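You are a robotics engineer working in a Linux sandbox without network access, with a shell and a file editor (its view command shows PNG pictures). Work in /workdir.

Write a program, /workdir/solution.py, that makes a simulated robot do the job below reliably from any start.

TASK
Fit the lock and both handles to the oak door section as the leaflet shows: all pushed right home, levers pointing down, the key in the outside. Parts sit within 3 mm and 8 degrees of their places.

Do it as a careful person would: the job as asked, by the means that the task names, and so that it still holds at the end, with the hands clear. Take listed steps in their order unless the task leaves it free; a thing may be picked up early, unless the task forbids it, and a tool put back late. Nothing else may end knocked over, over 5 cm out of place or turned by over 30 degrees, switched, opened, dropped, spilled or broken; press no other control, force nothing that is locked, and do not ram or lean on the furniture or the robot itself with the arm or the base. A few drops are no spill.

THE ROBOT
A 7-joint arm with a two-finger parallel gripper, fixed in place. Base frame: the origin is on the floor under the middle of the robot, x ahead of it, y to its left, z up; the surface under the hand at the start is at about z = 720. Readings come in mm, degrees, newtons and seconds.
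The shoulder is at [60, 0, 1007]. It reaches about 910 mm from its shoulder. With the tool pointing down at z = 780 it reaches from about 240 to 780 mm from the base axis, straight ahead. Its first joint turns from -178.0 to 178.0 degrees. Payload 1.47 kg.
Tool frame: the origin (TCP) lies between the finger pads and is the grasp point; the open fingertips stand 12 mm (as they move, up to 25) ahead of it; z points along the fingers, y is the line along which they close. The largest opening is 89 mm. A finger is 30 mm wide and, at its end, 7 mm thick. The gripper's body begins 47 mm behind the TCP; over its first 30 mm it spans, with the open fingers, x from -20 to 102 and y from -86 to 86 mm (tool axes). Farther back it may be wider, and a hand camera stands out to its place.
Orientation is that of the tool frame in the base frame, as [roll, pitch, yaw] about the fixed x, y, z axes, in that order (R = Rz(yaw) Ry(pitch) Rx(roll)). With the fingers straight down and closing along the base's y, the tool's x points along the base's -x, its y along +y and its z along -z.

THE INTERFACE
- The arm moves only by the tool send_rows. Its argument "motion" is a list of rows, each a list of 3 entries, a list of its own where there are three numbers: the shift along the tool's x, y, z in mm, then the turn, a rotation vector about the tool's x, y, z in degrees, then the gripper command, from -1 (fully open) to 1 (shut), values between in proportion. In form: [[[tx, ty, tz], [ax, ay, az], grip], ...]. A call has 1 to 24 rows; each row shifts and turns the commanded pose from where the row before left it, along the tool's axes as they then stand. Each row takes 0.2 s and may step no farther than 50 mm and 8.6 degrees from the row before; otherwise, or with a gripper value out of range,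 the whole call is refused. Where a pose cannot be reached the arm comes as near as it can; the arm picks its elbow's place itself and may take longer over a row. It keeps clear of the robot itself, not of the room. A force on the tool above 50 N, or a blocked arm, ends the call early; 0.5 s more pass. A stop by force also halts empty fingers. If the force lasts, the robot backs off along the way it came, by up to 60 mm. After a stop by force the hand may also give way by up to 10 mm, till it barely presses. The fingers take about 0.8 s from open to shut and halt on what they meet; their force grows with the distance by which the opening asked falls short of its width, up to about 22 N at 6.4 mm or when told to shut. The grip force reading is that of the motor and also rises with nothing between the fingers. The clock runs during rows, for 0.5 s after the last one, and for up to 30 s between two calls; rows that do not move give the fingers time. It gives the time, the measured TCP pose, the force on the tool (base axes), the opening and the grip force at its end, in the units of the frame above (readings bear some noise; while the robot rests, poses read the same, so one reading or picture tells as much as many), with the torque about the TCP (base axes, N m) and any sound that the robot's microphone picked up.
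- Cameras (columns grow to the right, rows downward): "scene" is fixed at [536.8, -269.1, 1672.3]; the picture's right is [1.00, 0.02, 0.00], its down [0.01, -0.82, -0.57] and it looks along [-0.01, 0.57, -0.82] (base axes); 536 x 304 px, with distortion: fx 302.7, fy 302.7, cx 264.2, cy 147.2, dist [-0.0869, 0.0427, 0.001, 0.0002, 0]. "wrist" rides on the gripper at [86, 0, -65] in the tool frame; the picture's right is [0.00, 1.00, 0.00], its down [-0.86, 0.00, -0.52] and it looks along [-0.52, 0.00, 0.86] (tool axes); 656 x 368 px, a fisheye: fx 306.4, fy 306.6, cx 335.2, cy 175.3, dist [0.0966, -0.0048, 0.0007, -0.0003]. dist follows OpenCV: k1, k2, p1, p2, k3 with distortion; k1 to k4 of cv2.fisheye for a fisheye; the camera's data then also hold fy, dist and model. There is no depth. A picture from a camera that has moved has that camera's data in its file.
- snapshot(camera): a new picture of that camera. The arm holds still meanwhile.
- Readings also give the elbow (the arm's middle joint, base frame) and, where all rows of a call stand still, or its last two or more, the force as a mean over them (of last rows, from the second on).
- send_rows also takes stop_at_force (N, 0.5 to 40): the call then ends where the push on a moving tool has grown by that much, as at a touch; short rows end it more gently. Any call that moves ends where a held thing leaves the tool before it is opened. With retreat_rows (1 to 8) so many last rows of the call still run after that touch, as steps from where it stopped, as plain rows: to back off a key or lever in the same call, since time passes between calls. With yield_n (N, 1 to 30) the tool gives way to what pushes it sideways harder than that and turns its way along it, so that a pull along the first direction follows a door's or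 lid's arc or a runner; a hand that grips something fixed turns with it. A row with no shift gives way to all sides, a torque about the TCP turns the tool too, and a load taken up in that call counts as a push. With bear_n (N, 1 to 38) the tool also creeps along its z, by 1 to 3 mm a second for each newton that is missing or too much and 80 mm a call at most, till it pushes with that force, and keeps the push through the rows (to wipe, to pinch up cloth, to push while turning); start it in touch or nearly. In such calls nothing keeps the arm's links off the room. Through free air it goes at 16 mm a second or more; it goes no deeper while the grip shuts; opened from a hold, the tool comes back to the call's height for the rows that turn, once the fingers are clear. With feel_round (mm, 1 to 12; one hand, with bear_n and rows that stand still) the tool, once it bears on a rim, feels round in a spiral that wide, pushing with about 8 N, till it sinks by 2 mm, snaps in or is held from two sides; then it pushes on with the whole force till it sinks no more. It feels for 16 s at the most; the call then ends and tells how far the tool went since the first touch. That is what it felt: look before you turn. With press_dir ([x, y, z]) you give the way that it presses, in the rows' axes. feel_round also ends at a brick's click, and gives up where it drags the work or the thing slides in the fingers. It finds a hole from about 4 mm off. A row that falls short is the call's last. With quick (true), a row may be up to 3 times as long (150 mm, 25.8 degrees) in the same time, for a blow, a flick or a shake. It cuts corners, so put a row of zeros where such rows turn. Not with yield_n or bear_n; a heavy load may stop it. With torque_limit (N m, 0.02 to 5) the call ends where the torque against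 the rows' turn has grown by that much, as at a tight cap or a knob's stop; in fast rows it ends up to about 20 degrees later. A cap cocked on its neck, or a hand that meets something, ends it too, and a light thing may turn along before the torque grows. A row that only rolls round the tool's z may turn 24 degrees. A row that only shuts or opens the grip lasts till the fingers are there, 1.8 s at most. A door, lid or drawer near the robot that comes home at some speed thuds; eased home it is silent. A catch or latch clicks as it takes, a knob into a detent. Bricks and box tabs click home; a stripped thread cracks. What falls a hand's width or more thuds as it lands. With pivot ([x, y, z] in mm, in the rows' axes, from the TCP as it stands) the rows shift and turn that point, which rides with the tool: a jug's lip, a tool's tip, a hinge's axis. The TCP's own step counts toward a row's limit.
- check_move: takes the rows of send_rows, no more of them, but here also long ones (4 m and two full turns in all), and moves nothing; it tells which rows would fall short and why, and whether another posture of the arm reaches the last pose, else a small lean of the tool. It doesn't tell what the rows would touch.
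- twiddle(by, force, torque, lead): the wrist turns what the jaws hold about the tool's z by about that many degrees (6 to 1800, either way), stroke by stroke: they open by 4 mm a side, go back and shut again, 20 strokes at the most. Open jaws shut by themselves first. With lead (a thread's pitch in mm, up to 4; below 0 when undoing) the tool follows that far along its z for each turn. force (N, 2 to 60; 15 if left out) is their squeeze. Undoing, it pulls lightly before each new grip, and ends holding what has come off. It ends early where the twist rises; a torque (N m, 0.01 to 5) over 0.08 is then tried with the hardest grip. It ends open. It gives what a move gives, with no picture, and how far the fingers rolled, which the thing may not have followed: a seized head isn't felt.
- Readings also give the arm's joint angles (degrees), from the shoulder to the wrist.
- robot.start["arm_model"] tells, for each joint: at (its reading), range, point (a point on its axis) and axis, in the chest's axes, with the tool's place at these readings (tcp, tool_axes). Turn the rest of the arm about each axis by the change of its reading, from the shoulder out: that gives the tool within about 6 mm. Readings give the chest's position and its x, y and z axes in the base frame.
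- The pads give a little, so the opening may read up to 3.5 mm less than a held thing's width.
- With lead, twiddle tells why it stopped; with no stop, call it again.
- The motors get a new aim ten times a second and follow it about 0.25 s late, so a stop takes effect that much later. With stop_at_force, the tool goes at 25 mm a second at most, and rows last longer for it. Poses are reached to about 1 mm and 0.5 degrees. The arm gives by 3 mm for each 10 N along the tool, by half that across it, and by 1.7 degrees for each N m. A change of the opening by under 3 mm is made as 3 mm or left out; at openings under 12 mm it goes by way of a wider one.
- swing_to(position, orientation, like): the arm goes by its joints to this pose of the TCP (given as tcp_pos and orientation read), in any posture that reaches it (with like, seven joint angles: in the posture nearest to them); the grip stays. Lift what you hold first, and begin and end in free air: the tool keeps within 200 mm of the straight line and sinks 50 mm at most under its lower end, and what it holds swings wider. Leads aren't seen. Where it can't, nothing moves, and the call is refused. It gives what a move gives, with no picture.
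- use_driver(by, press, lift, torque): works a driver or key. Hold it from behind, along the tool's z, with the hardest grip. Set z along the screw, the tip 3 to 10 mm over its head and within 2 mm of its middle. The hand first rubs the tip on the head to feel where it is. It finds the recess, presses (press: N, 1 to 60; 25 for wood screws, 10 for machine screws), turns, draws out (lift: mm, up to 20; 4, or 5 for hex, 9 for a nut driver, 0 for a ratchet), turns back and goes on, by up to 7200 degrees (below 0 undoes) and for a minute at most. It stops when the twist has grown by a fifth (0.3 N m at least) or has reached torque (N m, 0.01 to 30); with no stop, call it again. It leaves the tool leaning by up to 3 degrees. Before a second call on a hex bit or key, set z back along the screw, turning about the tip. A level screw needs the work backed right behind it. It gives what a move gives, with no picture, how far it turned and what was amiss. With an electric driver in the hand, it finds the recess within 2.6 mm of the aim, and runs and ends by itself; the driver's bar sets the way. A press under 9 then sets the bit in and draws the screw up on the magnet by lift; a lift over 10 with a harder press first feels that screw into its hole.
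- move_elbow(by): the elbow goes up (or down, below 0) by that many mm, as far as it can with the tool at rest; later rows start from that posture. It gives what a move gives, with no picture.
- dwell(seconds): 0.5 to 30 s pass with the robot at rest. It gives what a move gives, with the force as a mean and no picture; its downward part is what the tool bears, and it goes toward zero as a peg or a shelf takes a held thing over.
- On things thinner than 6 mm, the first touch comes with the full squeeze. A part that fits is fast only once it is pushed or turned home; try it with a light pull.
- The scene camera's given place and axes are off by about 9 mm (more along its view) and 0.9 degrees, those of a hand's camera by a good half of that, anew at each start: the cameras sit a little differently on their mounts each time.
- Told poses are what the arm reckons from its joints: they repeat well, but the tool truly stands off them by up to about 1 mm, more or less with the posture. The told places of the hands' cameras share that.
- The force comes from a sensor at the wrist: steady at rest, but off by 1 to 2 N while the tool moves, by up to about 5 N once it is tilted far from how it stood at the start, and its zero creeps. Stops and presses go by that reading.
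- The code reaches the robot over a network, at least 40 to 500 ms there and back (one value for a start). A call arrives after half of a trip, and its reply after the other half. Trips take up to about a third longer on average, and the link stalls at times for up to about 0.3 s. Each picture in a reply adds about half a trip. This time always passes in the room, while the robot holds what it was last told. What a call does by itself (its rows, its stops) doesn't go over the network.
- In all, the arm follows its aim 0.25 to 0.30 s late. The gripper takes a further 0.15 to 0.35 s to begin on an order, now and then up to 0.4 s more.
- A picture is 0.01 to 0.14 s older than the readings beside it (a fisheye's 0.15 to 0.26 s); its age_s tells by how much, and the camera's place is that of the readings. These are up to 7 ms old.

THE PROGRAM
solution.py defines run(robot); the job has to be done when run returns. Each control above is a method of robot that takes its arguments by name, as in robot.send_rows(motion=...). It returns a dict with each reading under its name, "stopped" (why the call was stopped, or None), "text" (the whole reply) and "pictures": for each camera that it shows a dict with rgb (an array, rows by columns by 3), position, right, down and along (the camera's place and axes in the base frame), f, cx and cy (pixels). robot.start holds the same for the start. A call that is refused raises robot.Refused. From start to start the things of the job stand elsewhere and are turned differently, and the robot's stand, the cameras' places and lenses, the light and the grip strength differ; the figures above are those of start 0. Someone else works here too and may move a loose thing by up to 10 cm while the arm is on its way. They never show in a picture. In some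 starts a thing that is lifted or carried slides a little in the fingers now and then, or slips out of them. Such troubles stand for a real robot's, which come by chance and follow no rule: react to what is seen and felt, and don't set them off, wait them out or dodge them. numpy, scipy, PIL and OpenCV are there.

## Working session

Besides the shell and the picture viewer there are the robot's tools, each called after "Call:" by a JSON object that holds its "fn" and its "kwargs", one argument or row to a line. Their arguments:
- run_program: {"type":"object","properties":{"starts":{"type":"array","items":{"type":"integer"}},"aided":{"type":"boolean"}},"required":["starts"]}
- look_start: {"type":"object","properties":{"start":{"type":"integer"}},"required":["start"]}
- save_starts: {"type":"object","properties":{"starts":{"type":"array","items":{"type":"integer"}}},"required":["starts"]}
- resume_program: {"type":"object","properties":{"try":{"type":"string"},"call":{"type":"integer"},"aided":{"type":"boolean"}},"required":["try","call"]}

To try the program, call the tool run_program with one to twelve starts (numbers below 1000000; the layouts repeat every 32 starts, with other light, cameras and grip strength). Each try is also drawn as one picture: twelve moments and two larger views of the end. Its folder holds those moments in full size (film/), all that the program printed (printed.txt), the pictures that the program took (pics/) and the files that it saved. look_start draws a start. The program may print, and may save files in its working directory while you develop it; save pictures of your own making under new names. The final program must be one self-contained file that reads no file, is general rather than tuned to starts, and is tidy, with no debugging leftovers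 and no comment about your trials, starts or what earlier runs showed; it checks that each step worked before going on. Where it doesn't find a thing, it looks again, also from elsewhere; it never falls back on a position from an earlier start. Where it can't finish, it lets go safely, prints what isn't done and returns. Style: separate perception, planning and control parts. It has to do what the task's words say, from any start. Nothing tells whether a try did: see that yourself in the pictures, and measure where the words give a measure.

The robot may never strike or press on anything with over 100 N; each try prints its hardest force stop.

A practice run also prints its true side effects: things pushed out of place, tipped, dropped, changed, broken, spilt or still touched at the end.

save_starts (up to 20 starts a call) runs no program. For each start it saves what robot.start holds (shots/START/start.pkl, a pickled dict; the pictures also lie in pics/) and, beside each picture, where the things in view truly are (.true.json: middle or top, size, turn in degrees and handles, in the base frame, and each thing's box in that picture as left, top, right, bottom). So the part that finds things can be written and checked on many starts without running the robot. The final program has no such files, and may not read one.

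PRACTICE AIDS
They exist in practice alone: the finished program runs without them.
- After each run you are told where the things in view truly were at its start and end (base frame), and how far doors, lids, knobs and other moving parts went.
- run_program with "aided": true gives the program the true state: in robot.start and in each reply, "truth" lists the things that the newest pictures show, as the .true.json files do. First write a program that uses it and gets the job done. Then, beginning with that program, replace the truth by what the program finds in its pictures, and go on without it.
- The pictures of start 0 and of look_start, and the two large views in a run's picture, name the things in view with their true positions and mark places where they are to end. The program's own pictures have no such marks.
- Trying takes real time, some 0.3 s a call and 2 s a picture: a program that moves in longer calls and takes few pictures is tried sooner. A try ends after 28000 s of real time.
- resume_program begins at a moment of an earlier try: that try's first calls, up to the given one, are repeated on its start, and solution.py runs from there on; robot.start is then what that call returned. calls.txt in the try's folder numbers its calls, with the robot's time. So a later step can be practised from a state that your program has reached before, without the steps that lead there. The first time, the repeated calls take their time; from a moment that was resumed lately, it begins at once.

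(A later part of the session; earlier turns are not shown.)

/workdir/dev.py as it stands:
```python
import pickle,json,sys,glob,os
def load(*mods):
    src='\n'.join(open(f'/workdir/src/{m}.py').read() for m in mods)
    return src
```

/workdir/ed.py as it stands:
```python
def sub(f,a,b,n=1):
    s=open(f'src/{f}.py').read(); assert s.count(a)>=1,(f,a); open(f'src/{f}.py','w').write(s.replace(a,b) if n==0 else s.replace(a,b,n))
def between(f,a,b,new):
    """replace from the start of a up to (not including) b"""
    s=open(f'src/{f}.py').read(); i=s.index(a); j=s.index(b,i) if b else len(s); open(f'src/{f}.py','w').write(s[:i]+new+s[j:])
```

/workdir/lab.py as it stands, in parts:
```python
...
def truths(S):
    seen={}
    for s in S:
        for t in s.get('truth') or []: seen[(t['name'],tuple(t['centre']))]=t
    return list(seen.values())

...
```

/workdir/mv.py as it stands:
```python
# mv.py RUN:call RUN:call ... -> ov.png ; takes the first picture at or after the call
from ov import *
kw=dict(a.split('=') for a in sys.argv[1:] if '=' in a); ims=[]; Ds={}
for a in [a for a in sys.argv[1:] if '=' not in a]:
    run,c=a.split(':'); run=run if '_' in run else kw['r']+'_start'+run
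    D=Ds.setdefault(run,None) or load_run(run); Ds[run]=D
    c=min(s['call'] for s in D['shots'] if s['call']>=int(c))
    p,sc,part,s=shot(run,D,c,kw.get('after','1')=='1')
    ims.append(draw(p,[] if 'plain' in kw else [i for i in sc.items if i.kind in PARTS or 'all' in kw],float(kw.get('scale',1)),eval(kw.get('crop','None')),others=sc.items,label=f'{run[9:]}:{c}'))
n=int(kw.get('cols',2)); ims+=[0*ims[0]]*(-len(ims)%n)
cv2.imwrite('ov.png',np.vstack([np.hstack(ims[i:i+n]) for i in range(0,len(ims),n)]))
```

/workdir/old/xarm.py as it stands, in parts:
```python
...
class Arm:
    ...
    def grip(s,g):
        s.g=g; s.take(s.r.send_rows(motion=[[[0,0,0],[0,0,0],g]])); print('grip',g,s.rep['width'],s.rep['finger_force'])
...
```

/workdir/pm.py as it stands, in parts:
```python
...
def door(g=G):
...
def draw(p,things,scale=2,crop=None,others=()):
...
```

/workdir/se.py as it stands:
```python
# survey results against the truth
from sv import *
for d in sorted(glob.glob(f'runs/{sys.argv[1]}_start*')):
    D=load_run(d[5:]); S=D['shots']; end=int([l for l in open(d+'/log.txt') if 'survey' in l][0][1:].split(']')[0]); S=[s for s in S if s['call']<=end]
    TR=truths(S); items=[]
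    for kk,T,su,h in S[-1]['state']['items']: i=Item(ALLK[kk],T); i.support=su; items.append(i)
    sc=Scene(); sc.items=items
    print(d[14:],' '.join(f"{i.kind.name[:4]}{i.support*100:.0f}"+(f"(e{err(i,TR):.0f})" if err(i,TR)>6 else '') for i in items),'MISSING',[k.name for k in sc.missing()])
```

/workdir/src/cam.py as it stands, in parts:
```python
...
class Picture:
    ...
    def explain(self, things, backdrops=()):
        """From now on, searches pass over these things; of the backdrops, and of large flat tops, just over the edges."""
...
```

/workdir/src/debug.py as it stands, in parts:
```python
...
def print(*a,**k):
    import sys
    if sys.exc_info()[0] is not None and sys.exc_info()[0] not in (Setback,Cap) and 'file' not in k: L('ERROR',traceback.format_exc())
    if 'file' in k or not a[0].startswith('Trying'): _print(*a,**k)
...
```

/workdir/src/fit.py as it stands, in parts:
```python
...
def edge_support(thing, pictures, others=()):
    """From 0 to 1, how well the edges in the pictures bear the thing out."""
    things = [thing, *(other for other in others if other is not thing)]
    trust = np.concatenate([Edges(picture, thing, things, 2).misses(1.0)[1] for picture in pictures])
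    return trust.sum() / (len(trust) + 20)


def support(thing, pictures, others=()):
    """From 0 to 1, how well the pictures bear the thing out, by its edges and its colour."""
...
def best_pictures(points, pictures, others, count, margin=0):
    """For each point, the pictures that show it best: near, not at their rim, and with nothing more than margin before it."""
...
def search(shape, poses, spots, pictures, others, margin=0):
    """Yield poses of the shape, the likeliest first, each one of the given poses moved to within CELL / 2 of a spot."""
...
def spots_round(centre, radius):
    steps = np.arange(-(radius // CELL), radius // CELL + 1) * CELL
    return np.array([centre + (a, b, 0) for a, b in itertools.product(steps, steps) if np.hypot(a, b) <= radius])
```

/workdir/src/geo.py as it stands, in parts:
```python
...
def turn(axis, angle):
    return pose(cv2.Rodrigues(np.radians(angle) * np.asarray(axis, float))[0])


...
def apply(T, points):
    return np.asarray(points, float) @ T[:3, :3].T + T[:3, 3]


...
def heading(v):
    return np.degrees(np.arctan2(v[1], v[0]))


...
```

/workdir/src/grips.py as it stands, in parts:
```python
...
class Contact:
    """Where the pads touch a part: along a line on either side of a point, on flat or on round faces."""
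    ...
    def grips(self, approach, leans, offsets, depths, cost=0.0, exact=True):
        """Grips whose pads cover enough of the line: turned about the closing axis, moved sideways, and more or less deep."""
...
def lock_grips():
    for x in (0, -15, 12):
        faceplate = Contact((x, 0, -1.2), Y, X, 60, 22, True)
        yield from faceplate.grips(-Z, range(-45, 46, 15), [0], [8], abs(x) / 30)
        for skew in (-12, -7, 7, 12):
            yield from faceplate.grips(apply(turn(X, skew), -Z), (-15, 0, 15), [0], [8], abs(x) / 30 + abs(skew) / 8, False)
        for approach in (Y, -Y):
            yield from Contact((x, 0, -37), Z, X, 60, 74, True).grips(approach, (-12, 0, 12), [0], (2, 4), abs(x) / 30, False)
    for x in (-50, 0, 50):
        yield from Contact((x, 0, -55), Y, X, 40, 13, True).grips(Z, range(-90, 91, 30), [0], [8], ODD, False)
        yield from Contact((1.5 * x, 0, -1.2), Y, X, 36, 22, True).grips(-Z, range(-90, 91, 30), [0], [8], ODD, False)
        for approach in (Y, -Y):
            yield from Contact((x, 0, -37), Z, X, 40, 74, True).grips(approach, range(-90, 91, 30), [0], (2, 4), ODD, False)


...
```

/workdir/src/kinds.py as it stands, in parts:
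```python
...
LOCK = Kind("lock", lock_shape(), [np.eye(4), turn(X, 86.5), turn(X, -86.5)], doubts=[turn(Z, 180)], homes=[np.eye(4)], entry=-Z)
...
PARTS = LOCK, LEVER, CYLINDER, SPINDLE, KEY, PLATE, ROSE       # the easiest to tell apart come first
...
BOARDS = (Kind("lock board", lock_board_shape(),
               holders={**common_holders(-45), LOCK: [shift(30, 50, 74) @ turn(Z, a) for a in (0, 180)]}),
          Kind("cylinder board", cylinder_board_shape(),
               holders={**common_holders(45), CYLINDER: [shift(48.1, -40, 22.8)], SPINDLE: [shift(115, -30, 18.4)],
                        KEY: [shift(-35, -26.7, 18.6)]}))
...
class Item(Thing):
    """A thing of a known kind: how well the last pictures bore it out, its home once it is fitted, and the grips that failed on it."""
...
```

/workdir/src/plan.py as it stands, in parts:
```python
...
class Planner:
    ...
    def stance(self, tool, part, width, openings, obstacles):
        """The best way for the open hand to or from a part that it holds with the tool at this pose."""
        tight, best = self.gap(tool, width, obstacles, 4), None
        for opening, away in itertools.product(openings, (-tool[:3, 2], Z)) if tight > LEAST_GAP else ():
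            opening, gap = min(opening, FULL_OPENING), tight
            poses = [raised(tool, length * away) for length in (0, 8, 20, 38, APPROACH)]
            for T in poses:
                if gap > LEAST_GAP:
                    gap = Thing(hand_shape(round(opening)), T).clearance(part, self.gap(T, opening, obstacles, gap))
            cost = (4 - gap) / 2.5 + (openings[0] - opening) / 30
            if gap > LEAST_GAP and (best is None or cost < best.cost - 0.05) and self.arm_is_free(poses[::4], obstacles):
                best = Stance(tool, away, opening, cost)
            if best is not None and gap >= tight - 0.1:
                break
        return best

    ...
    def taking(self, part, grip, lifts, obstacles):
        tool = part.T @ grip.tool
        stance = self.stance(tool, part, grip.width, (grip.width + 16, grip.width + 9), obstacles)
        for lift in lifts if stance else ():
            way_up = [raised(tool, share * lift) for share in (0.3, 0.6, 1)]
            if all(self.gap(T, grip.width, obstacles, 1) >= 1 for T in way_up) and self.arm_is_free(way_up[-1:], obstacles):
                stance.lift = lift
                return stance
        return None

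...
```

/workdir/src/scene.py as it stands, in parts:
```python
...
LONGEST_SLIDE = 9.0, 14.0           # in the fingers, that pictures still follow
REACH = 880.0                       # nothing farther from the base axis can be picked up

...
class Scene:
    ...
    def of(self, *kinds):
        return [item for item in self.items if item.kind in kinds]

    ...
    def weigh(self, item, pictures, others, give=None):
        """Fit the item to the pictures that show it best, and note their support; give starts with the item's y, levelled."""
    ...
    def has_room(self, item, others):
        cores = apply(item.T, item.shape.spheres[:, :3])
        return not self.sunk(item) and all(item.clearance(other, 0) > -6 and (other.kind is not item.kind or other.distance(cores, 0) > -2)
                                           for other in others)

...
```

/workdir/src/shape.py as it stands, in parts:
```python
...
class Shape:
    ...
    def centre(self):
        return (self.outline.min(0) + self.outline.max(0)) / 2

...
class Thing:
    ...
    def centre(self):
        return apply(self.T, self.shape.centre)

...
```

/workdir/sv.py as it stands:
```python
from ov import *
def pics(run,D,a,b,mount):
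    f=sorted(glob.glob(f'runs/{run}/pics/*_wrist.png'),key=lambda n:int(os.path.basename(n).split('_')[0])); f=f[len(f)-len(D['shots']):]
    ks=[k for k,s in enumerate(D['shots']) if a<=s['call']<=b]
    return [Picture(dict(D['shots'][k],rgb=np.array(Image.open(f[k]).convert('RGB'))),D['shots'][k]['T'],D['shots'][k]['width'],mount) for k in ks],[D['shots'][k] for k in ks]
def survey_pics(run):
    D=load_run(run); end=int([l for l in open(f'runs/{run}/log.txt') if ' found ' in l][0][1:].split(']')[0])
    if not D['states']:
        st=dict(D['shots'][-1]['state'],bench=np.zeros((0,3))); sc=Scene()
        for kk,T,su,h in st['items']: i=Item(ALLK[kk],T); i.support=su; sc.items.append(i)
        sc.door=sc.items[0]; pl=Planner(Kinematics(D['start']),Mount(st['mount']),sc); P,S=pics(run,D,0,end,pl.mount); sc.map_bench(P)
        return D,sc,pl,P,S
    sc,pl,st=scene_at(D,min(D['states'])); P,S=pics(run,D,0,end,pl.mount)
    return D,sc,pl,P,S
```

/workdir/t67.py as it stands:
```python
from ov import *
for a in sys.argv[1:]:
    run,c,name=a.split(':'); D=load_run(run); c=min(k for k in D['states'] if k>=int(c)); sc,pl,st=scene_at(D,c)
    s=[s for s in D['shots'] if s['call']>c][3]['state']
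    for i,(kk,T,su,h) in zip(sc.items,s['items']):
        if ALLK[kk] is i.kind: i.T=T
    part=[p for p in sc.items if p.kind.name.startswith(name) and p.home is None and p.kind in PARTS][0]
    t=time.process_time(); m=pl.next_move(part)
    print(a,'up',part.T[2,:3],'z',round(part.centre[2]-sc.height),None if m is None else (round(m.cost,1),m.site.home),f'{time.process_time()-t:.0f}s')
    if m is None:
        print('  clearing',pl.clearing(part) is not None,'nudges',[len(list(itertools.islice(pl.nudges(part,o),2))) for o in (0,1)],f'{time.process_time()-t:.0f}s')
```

View /workdir/ov.png

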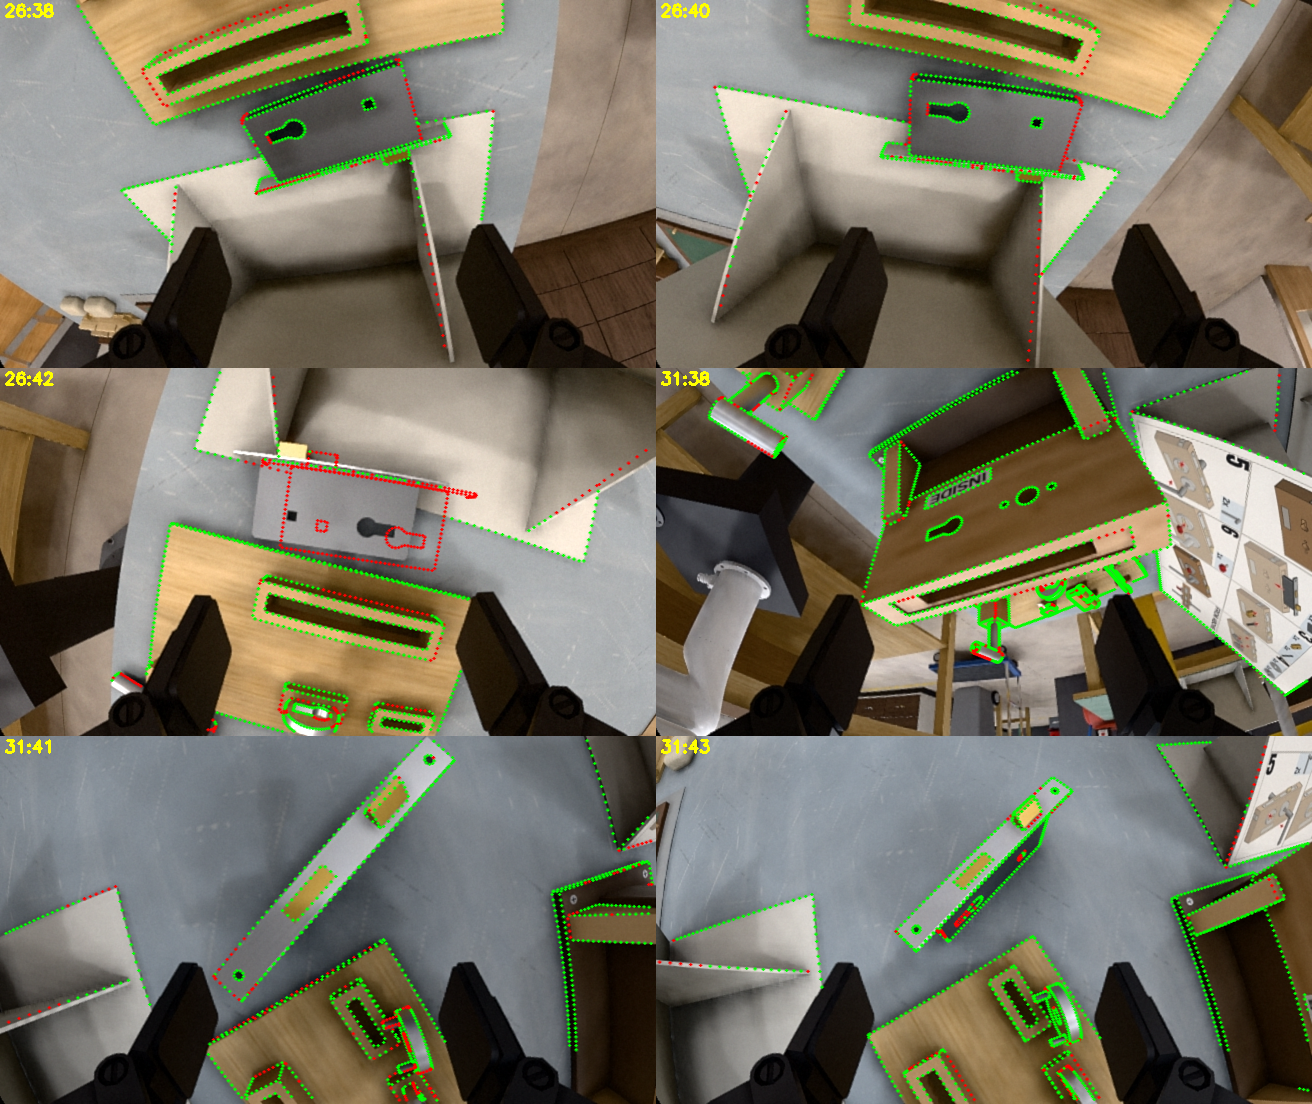

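```bash
cd /workdir; cp -r src bak/src_047; cat > p4.py <<'EOF'
from ed import *
sub('grips','''        faceplate = Contact((x, 0, -1.2), Y, X, 60, 22, True)
        yield from faceplate.grips(-Z, range(-45, 46, 15), [0], [8], abs(x) / 30)
        for skew in (-12, -7, 7, 12):
            yield from faceplate.grips(apply(turn(X, skew), -Z), (-15, 0, 15), [0], [8], abs(x) / 30 + abs(skew) / 8, False)
        for approach in (Y, -Y):
            yield from Contact((x, 0, -37), Z, X, 60, 74, True).grips(approach, (-12, 0, 12), [0], (2, 4), abs(x) / 30, False)
''','''        yield from Contact((x, 0, -1.2), Y, X, 60, 22, True).grips(-Z, range(-45, 46, 15), [0], [8], abs(x) / 30)
        for skew in (-35, -28, -21, -14, -7, 7, 14, 21, 28, 35):
            closing, approach = apply(turn(X, skew), [Y, -Z])
            yield from Contact((x, 0, -1.2), closing, X, 60, 22, False).grips(approach, range(-30, 31, 15), [0], [max(8, abs(skew) / 3.7)],
                                                                              abs(x) / 30 + abs(skew) / 8, False)
        for approach in (Y, -Y):
            yield from Contact((x, 0, -37), Z, X, 60, 74, True).grips(approach, range(-24, 25, 12), [0], (0.5, 2, 4), abs(x) / 30, False)
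''')
sub('plan','(grip.width + 16, grip.width + 9), obstacles)','grip.width + np.array([16, 9, 5]), obstacles)')
sub('plan','cost = (4 - gap) / 2.5 + (openings[0] - opening) / 30','cost = (4 - gap) / 2.5 + (openings[0] - opening) / 30')
sub('scene','REACH = 880.0 ','REACH = 930.0 ')
EOF
python3 p4.py; python3 t67.py 047_start26:36:lock 047_start31:38:lock; python3 t68.py 047_start31:38:lock | cut -c1-200 | head; cat lab.py | head -30
```

```text
047_start26:36:lock up [-0.    1.    0.06] z 9 None 2s
  clearing False nudges [2, 2] 5s
047_start31:38:lock up [-0.  0.  1.] z 43 (np.float64(7.6), None) 1s
047_start31:38:lock centre [441. 715. 763.] x axis [ 0.98 -0.2   0.  ] radial [0.47 0.88] 774 378 lifts [array([ 0. ,  0. , 45.2])]
 c2.9 w22 pt[ 0.   0.  -1.2] steep22 easeTrue q[60. 74.  1. 33.  7. 53. 68.] arm9 {} stance True take True
 c2.9 w22 pt[ 0.   0.  -1.2] steep22 easeTrue q[  60.   74.    1.   33.    7.   53. -112.] arm9 {} stance True take True
 c3.0 w22 pt[ 0.   0.  -1.2] steep26 easeTrue q[ 64.  67.  -1.  49. -13.  41. -93.] arm9 {} stance True take True
 c3.0 w22 pt[ 0.   0.  -1.2] steep26 easeTrue q[ 64.  67.  -1.  49. -13.  41.  87.] arm9 {} stance True take True
 c3.3 w22 pt[12.   0.  -1.2] steep22 easeTrue q[  59.   81.    2.   21.    6.   58. -112.] arm9 {} stance True take False
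 c3.3 w22 pt[ 0.   0.  -1.2] steep36 easeTrue q[ 68.  67.  -1.  49. -37.  44. -72.] arm9 {} stance True take True
 c3.3 w22 pt[ 0.   0.  -1.2] steep36 easeTrue q[ 68.  67.  -1.  49. -37.  44. 108.] arm9 {} stance True take True
 c3.4 w22 pt[-15.    0.   -1.2] steep22 easeTrue q[61. 70.  1. 40.  7. 49. 69.] arm9 {} stance True take True
 c3.4 w22 pt[-15.    0.   -1.2] steep22 easeTrue q[  61.   70.    1.   40.    7.   49. -111.] arm9 {} stance True take True
from dev import *
import time
from mont import mont
MODS=['geo','shape','models','cam','fit','kinds','scene','kin','grips','plan']
exec(load(*MODS))
np.set_printoptions(suppress=True,linewidth=170,precision=2)
NOMINAL=twist([86.2,0,-64.3,-24.38,-24.35,87.6])
def pictures(run,mount=None):
    S=pickle.load(open(f'runs/{run}/shots.pkl','rb')); m=Mount(NOMINAL.copy() if mount is None else mount)
    return [Picture(s,s['T'],s['width'],m) for s in S],S
def draw(p,things,scale=2,crop=None,others=(),label=''):
    im=cv2.resize(np.ascontiguousarray(p.rgb[:,:,::-1]),None,fx=scale,fy=scale,interpolation=cv2.INTER_CUBIC)
    for t in things:
        e=Edges(p,t,list(things)+list(others),2)
        if not len(e.points): continue
        w,tr=e.misses(1.0)
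        for o,k in zip(e.origin,tr):
            cv2.circle(im,tuple((((o+0.5)*scale-0.5)*16).astype(int)),16,(0,255,0) if k>0.35 else (0,0,255),-1,cv2.LINE_AA,4)
    if crop is not None: im=np.ascontiguousarray(im[int(max(0,crop[1])*scale):int(crop[3]*scale),int(max(0,crop[0])*scale):int(crop[2]*scale)])
    if label and im.size: cv2.putText(im,str(label),(4,16),0,0.55,(0,255,255),2)
    return im
def truths(S):
    seen={}
    for s in S:
        for t in s.get('truth') or []: seen[(t['name'],tuple(t['centre']))]=t
    return list(seen.values())

NAMES={'lock':'sash lock','cylinder':'lock cylinder','spindle':'square spindle','keyhole plate':'keyhole plate','rose':'lever rose','lever':'steel lever','key':'door key'}
def err(item,TR):
    return min([np.linalg.norm(item.centre-x['centre']) for x in TR if x['name']==NAMES.get(item.kind.name,item.kind.name)] or [-1])
```

```bash
cd /workdir; ./lg 047_start13 | head -5; python3 se.py 047 | cut -c1-220; python3 mv.py r=047 13:0 13:4 13:6 13:8 13:10 13:12 13:14 13:16 13:18 13:20 13:22 13:24 cols=3 scale=0.7 plain=1
```

```text
[30]  found cyli leaf leaf keyh cyli spin key lock leve leve keyh rose 128s
[39] survey door [570.6  -6.2 910.5] 0.78 cyli 0.71 leaf 0.69 leaf 0.68 keyh 0.69 cyli 0.73 spin 0.68 key 0.77 lock 0.42 leve 0.49 leve 0.42 keyh 0.51 rose 0.53 143s
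[39] == search [] ['lock board', 'rose']
[66]  review 12 cylind 0.74 d1.5/0 leafle 0.72 d5.0/1 leafle 0.71 d1.5/0 keyhol 0.69 d1.7/1 cylind 0.74 d1.9/1 spindl 0.68 d3.3/1 key 0.79 d1.2/6 lock 0.73 d5.9/7 lever 0.49 d0.9/1 lever 0.38 d5.5/5 k
[66]  found rose 0.59 [-234.  166.   24.] up[-0.  0.  1.] e2 19s
13 door78 cyli71 leaf69 leaf68 keyh69 cyli73 spin68 key77 lock42 leve49 leve42(e72) keyh51(e95) rose53(e199) MISSING ['lock board', 'rose']
15 door71 cyli66 lock64 leaf71 leaf65 keyh64 cyli66 spin67 key75 leve63 keyh65 lock64 leve50 rose52 rose50 MISSING []
22 door69 cyli67 lock66 leaf68 leaf65 keyh65 cyli65 spin65 key75 keyh62 lock71 leve55 leve53 rose52 rose51 MISSING []
23 door69 cyli64 lock56 leaf70 leaf70 keyh53 cyli62 spin66 key74 keyh53 lock74 leve54 leve40 rose59 rose58 MISSING []
24 door79 cyli73 lock62 leaf76 leaf71 keyh70 cyli71 spin72 key80 keyh69 lock76 leve56 leve56 rose65 rose53 MISSING []
25 door73 lock66 cyli66 leaf68 leaf63 keyh64 keyh48 cyli63 spin69 key74 lock72 leve52 leve47 rose73 rose48 MISSING []
26 door75 lock70 cyli69 leaf71 leaf60 keyh67 keyh67 cyli72 spin67 key76 lock61 leve50 leve51 rose56 rose55 MISSING []
27 door59 cyli61 lock47 leaf71 leaf68 keyh59 cyli62 spin63 key72 keyh49 lock67 leve48 leve48 rose57 rose48 MISSING []
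28 door70 cyli65 lock53 leaf67 leaf61 keyh58 cyli66 spin65 key73 keyh54 lock60 leve47 leve47 rose48 rose47 MISSING []
29 door59 cyli63 lock46 leaf70 leaf66 keyh56 cyli62 spin64 key73 keyh60 lock66 leve45 leve44 rose57 rose52 MISSING []
30 door64 cyli59 lock56 leaf66 leaf62 keyh57 cyli58 spin62 key69 leve42(e11) keyh54 lock66 leve46 rose47 rose50 MISSING []
31 door73 cyli67 lock66 leaf74 leaf69 leve61 keyh69 cyli69 spin68 key76 leve56 keyh68 lock69 rose59 rose50 MISSING []
```

View /workdir/ov.png

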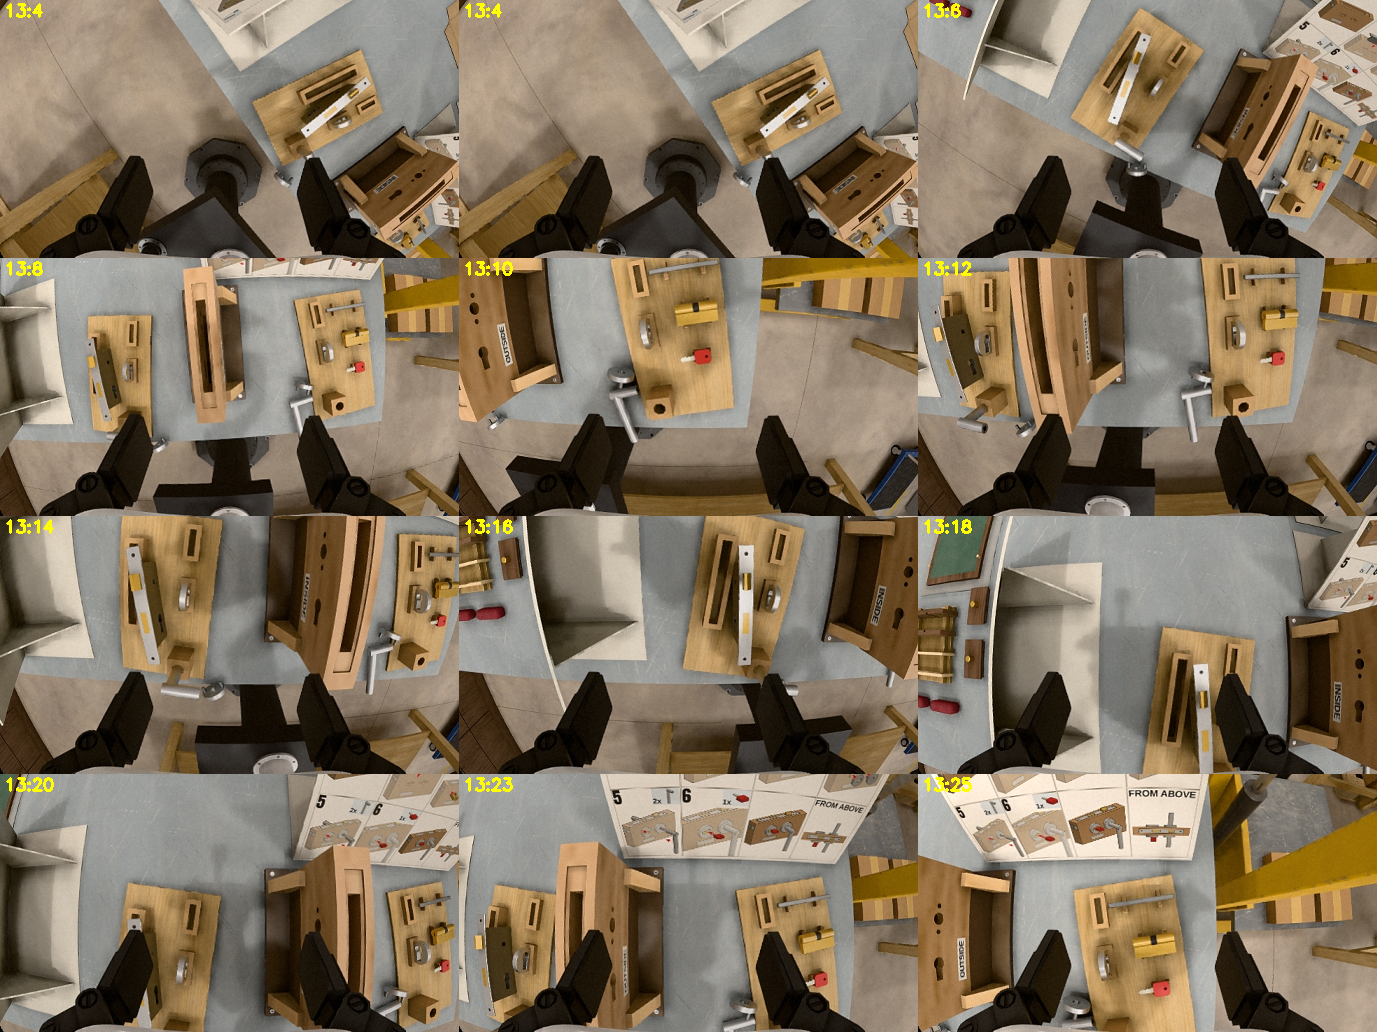

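```bash
cd /workdir; cat > t70.py <<'EOF'
from sv import *
run=sys.argv[1]
D,sc,pl,P,S=survey_pics(run); TR=truths(S)
print({t['name']:(t['centre'],t.get('turn')) for t in TR if 'board' in t['name']})
sc.items=[i for i in sc.items if i.kind not in PARTS and i.kind is not BOARDS[0]]
kind=BOARDS[0]; spots=spots_round(np.r_[sc.door.centre[:2],sc.height],700)
for p in P: p.explain(sc.items,())
for T in itertools.islice(search(kind.shape,kind.rests,spots,P,sc.items),24):
    i=Item(kind,T); c=i.centre; sc.weigh(i,P,sc.items); views=best_pictures(i.centre[None],P,sc.items,8)[0]
    print(c.round(),round(heading(T[:3,0])),'->',i.centre.round(),round(heading(i.T[:3,0])),round(i.support,2),round(edge_support(i,views,sc.items),2) if views else None,sc.has_room(i,sc.items))
EOF
python3 t70.py 047_start13; cat src/cam.py
```

```text
{'lock board': ([514.0, 249.0, 752.0], None), 'cylinder board': ([524.0, -313.0, 752.0], None)}
[518. 256. 753.] 5 -> [516. 255. 748.] 2 0.21 0.21 True
[548. 256. 753.] 5 -> [541. 255. 748.] 4 0.15 0.17 True
[518. 241. 753.] 170 -> [516. 248. 753.] 172 0.33 0.36 True
[ 683. -614.  753.] 85 -> [ 685. -618.  744.] 90 0.16 0.18 True
[593. 226. 753.] -175 -> [591. 228. 748.] -176 0.17 0.19 True
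[473. 271. 753.] -5 -> [471. 270. 749.] -1 0.15 0.17 True
[ 143. -284.  753.] -90 -> [ 137. -286.  749.] -89 0.12 0.15 True
[ 683. -629.  753.] -90 -> [ 681. -610.  771.] -89 0.15 0.17 True
[ 128. -314.  753.] -80 -> [ 132. -293.  753.] -82 0.09 0.1 True
[ 143. -269.  753.] 85 -> [ 152. -284.  763.] 89 0.16 0.17 True
[ 683. -644.  753.] 90 -> [ 684. -651.  745.] 91 0.14 0.15 True
[ 683. -689.  753.] 85 -> [ 683. -690.  755.] 88 0.11 0.11 True
[ 143. -314.  753.] 85 -> [ 120. -304.  736.] 86 0.13 0.15 True
[ 158. -224.  753.] -90 -> [ 151. -218.  743.] -96 0.11 0.11 True
[ 683. -689.  753.] -90 -> [ 678. -677.  772.] -89 0.13 0.12 True
[ 518. -329.  753.] 5 -> [ 518. -327.  753.] 2 0.16 0.17 False
[ 518. -359.  753.] 0 -> [ 527. -360.  748.] 4 0.12 0.17 False
[ 518. -344.  753.] -155 -> [ 517. -345.  744.] -157 0.13 0.14 False
[ 563. -314.  753.] 10 -> [ 570. -309.  750.] 9 0.18 0.24 False
[ 863. -464.  753.] 130 -> [ 857. -452.  762.] 133 0.13 0.22 True
[ 488. -344.  753.] -165 -> [ 493. -337.  751.] -164 0.13 0.14 False
[ 698. -359.  753.] 180 -> [ 702. -361.  762.] 178 0.09 0.14 False
[ 863. -479.  753.] 180 -> [ 875. -494.  736.] 176 0.12 0.16 True
[ 128. -404.  753.] 90 -> [ 113. -421.  733.] 94 0.17 0.16 True
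# =============================================================================
# Perception: pictures, and fitting shapes to the edges in them
# =============================================================================

EDGE_WAYS = 8                       # edges are sorted into so many directions
JITTERS = np.array([step for step in itertools.product(np.arange(-1.5, 1.6, 0.75), repeat=2) if np.hypot(*step) < 1.8])    # pixels
BORDER = 100                        # blank pixels round the maps of edges


class Mount:
    """Where the hand camera sits in the tool frame; fits correct it."""

    def __init__(self, T):
        self.T = T


class Picture:
    """A picture of the hand camera, with the tool's pose and opening at that moment."""

    def __init__(self, data, tool, opening, mount):
        self.rgb, self.tool, self.mount = data["rgb"], tool, mount
        self.blinds = [Thing(fingers_shape(round(opening)), tool)]
        self.focal, self.centre = np.array([data["f"], data["fy"]]), np.array([data["cx"], data["cy"]])
        self.distortion = [float(k) for k in data["dist"]]
        self.size = np.array(self.rgb.shape[1::-1])
        opponent = np.array([[0.33, 0.34, 0.33], [0.8, -0.8, 0], [0.45, 0.45, -0.9]], np.float32)
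        tones = self.rgb.astype(np.float32) @ opponent.T
        self.tones = cv2.GaussianBlur(tones * np.float32(140 / np.percentile(tones[..., 0], 75)), (0, 0), 0.6)
        self.explain([])

    def move_to(self, tool):
        self.tool, self.blinds = tool, [Thing(blind.shape, tool @ inv(self.tool) @ blind.T) for blind in self.blinds]

    def in_tool_frame(self, things):
        """The same picture with the tool at the origin; the things hide in it what they hid."""
        twin = copy.copy(self)
        twin.blinds = [*self.blinds, *things]
        twin.move_to(np.eye(4))
        return twin

    @property
    def camera(self):
        return self.tool @ self.mount.T

    @property
    def eye(self):
        return self.camera[:3, 3]

    def pixels(self, local):
        """Pixels of points that are given in the camera's frame."""
        off_axis = np.hypot(local[..., 0], local[..., 1]) + 1e-9
        angle = np.arctan2(off_axis, local[..., 2])
        (k1, k2, k3, k4), square = self.distortion, angle * angle
        radius = angle * (1 + square * (k1 + square * (k2 + square * (k3 + square * k4))))
        return local[..., :2] * (radius / off_axis)[..., None] * self.focal + self.centre

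    def project(self, points):
        return self.pixels(apply(inv(self.camera), points))

    def sample(self, pixels):
        pixels = np.ascontiguousarray(pixels, np.float32)
        return cv2.remap(self.tones, pixels, None, cv2.INTER_LINEAR, borderMode=cv2.BORDER_REPLICATE)

    def visible(self, points, things):
        """Which points are in the picture, with neither the fingers nor one of the things before them."""
        pixels = self.project(points)
        seen = np.all((pixels >= 3) & (pixels <= self.size - 4), -1)
        things, eye = [*self.blinds, *things], self.eye
        towards = np.array([thing.centre for thing in things]) - eye
        near = (unit(points[seen] - eye) @ towards.T) ** 2 > (towards ** 2).sum(1) - [thing.shape.radius ** 2 for thing in things]
        for thing in itertools.compress(things, near.any(0)):
            seen[seen] = ~thing.hides(eye, points[seen])
        return seen

    def explain(self, things, backdrops=()):
        """From now on, searches pass over these things; of the backdrops, and of large flat tops, just over the edges."""
        self.free, self.maps = np.ones(self.rgb.shape[:2], np.uint8), {}
        for thing in [*self.blinds, *things]:
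            for solid in thing.shape.solids if thing not in backdrops else ():
                outline = apply(inv(self.camera) @ thing.T, solid.outline)
                flat_top = thing.shape.radius > 150 and np.ptp(solid.corners[:, 2]) < 30
                if not flat_top and outline[:, 2].min() > 5:
                    cv2.fillConvexPoly(self.free, cv2.convexHull(self.pixels(outline).astype(np.int32)), 0)
            points = apply(thing.T, thing.shape.points)
            for u, v in self.project(points[self.visible(points, [thing])]).astype(int):
                cv2.circle(self.free, (u, v), 2, 0, -1)
        self.free = cv2.erode(self.free, np.ones((5, 5)))

    def evidence(self, scale):
        """Maps, shrunk by scale: of unexplained edges in each direction, and of how ill each colour suits."""
        if scale not in self.maps:
            tones, free = (cv2.resize(image, None, fx=1 / scale, fy=1 / scale, interpolation=cv2.INTER_AREA)
                           for image in (self.tones, self.free.astype(np.float32)))
            gx, gy = (cv2.Scharr(tones, -1, *way, scale=1 / 16) for way in ((1, 0), (0, 1)))
            doubled = ((gy - 1j * gx) ** 2).sum(2) / (np.abs(tones[..., 0]) / 120 + 0.15)
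            strength = free ** 2 * np.abs(doubled) / (np.abs(doubled) + 14.0 ** 2)
            layers = [strength * np.cos(np.angle(doubled) - 2 * np.pi * k / EDGE_WAYS).clip(0) ** 2 for k in range(EDGE_WAYS)]
            layers = np.array([cv2.GaussianBlur(cv2.dilate(layer, np.ones((3, 3))), (0, 0), 0.8) for layer in layers])
            layers = np.r_[layers - 0.8 * layers.mean(0), -2 * free * np.moveaxis(colour_misfit(tones), -1, 0)]
            self.maps[scale] = np.pad((60 * layers).astype(np.int8), ((0, 0), (BORDER, BORDER), (BORDER, BORDER)))
        return self.maps[scale]


def colour_misfit(tones):
    """From 0 to 1, how ill these tones suit GREY, YELLOW and RED."""
    red, yellow = (tones[..., k] / (tones[..., 0] + 15) for k in (1, 2))
    return np.stack([(yellow - 0.25) / 0.2, (0.3 - yellow) / 0.15, (0.45 - red) / 0.2], -1).clip(0, 1)


class Edges:
    """A thing's visible edge points in one picture, each with the steps in tone across it."""

    def __init__(self, picture, thing, things, reach):
        self.picture, self.thing = picture, thing
        points, tangents = thing.shape.edges(apply(inv(thing.T), picture.eye))
        seen = picture.visible(apply(thing.T, points), things)
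        pixels = picture.project(apply(thing.T, points))
        along = picture.project(apply(thing.T, points + tangents)) - pixels
        seen &= np.linalg.norm(along, axis=1) > 0.15
        self.rounded = np.flatnonzero(seen) >= len(thing.shape.points)
        self.points, self.origin, along = points[seen], pixels[seen], unit(along[seen])
        self.normals = along @ np.array([[0.0, 1], [-1, 0]])
        self.offsets, self.strengths = np.zeros((2, len(self.points), 4))
        if len(self.points):
            self.find_steps(along, reach)

    def smeared(self, lines, along, shifts):
        """The mean tones on these lines of pixels as they are shifted along the edge."""
        pixels = lines + np.reshape(shifts, (-1, 1, 1, 1)) * along[:, None]
        return self.picture.sample(pixels.reshape(-1, *lines.shape[1:])).reshape(*pixels.shape[:3], 3).mean(0)

    def find_steps(self, along, reach):
        across = np.arange(-reach - 1.5, reach + 1.6, 0.5)
        lines = self.origin[:, None] + across[:, None] * self.normals[:, None]
        profile = self.smeared(lines, along, (-1.3, 0, 1.3))
        light = np.abs(profile[..., :1]) / 120 + 0.15
        change = profile[:, 2:] - profile[:, :-2]
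        if self.rounded.any():              # polished rods have highlights within, so their sides are told by hue
            wide = self.smeared(lines[self.rounded], along[self.rounded], np.arange(-4.5, 5, 1.5))
            hue = wide / (wide[..., :1] + 15)
            change[self.rounded, :, 1:] = 600 * light[self.rounded, 1:-1] * (hue[:, 2:, 1:] - hue[:, :-2, 1:])
            change[self.rounded, :, 0] *= 0.2
        step = np.linalg.norm(change / np.sqrt(light[:, 1:-1]), axis=2)
        before, at, after = step[:, :-2], step[:, 1:-1], step[:, 2:]
        peaks = np.where((at > before) & (at >= after) & (at > 3.0), at, 0)
        place = across[2:-2] + 0.25 * (before - after) / np.minimum(before - 2 * at + after, -1e-6)
        best = np.argsort(-peaks, 1)[:, :4]
        self.offsets = np.take_along_axis(place, best, 1).clip(-reach - 1, reach + 1)
        self.strengths = np.take_along_axis(peaks, best, 1)

    def misses(self, spread):
        """Each point's way in pixels to its likeliest step, and the trust in that step."""
        moved = np.sum((self.picture.project(apply(self.thing.T, self.points)) - self.origin) * self.normals, 1)
        ways = self.offsets - moved[:, None]
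        trust = self.strengths ** 2 / (self.strengths ** 2 + 8.0 ** 2) * np.exp(-0.5 * (ways / spread) ** 2)
        best = np.argmax(trust * self.strengths ** 0.5, 1)[:, None]
        return np.take_along_axis(ways, best, 1)[:, 0], np.take_along_axis(trust, best, 1)[:, 0]

    def agreement(self):
        """From 0 to 1, how well steps lie on the edges, on all sides of the thing, once the picture is shifted a little to suit."""
        ways = self.offsets - (JITTERS @ self.normals.T)[..., None]
        trust = (self.strengths ** 2 / (self.strengths ** 2 + 8.0 ** 2) * np.exp(-0.5 * ways ** 2)).max(2)
        weights = 1 / np.exp(-0.5 * cdist(self.origin, self.origin, "sqeuclidean") / 1.5 ** 2).sum(1)
        outward = self.normals * np.where(np.sum(self.normals * (self.origin - self.origin.mean(0)), 1) < 0, -1, 1)[:, None]
        sides = (heading(outward.T) % 360 // 45).astype(int)
        shares, trusted = np.bincount(sides, weights), np.bincount(sides, weights * trust[np.argmax(trust @ weights)])
        return np.average(np.cbrt(trusted / shares.clip(1e-9)), weights=shares) ** 3

    def slopes(self, about):
        """How the points move across their edges with a twist of the thing in the frame about, and of the camera."""
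        points = apply(inv(about) @ self.thing.T, self.points)
        to_camera = inv(self.picture.camera) @ about
        local = apply(to_camera, points)
        rate = np.sum((self.picture.pixels(local[:, None] + 0.01 * np.eye(3)) - self.picture.pixels(local)[:, None])
                      * self.normals[:, None], 2) / 0.01
        own = rate @ to_camera[:3, :3]
        return np.c_[own, np.radians(np.cross(points, own)), -rate, -np.radians(np.cross(local, rate))]
```

```bash
cd /workdir; cat > t71.py <<'EOF'
from sv import *
run=sys.argv[1]
D,sc,pl,P,S=survey_pics(run); TR=truths(S)
print([t for t in TR if 'lock board' in t['name']][:1])
lock=sc.of(LOCK)[0]
sc.items=[i for i in sc.items if i.kind not in PARTS and i.kind is not BOARDS[0]]
kind=BOARDS[0]; spots=spots_round(np.r_[sc.door.centre[:2],sc.height],700)
for p in P: p.explain(sc.items,())
T=list(itertools.islice(search(kind.shape,kind.rests,spots,P,sc.items),3))[2]
i=Item(kind,T)
for k in range(4):
    sc.weigh(i,P,sc.items); print(i.centre.round(1),round(heading(i.T[:3,0]),1),round(i.support,2))
views=best_pictures(i.centre[None],P,sc.items,8)[0]
print('with lock',support(i,views,sc.items+[lock]))
for v in views: print(round(support(i,[v],sc.items),2),round(edge_support(i,[v],sc.items),2),end=' | ')
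ims=[draw(p,[i],1,others=sc.items) for p in views[:6]]
cv2.imwrite('ov.png',np.vstack([np.hstack(ims[k:k+2]) for k in range(0,6,2)]))
EOF
python3 t71.py 047_start13
```

```text
[{'name': 'lock board', 'centre': [514.0, 249.0, 752.0], 'size': [180.0, 310.0, 65.0], 'yaw': -98.0, 'tilt': 0, 'foot_top_z': [720.0, 785.0]}]
[515.6 248.2 753. ] 172.0 0.33
[515.5 248.4 752.9] 172.0 0.32
[515.5 248.4 752.9] 172.0 0.32
[515.5 248.4 753. ] 172.0 0.32
with lock 0.3574123193860294
0.29 0.36 | 0.29 0.41 | 0.3 0.31 | 0.3 0.33 | 0.34 0.34 | 0.33 0.33 | 0.29 0.33 | 0.35 0.39 | 
```

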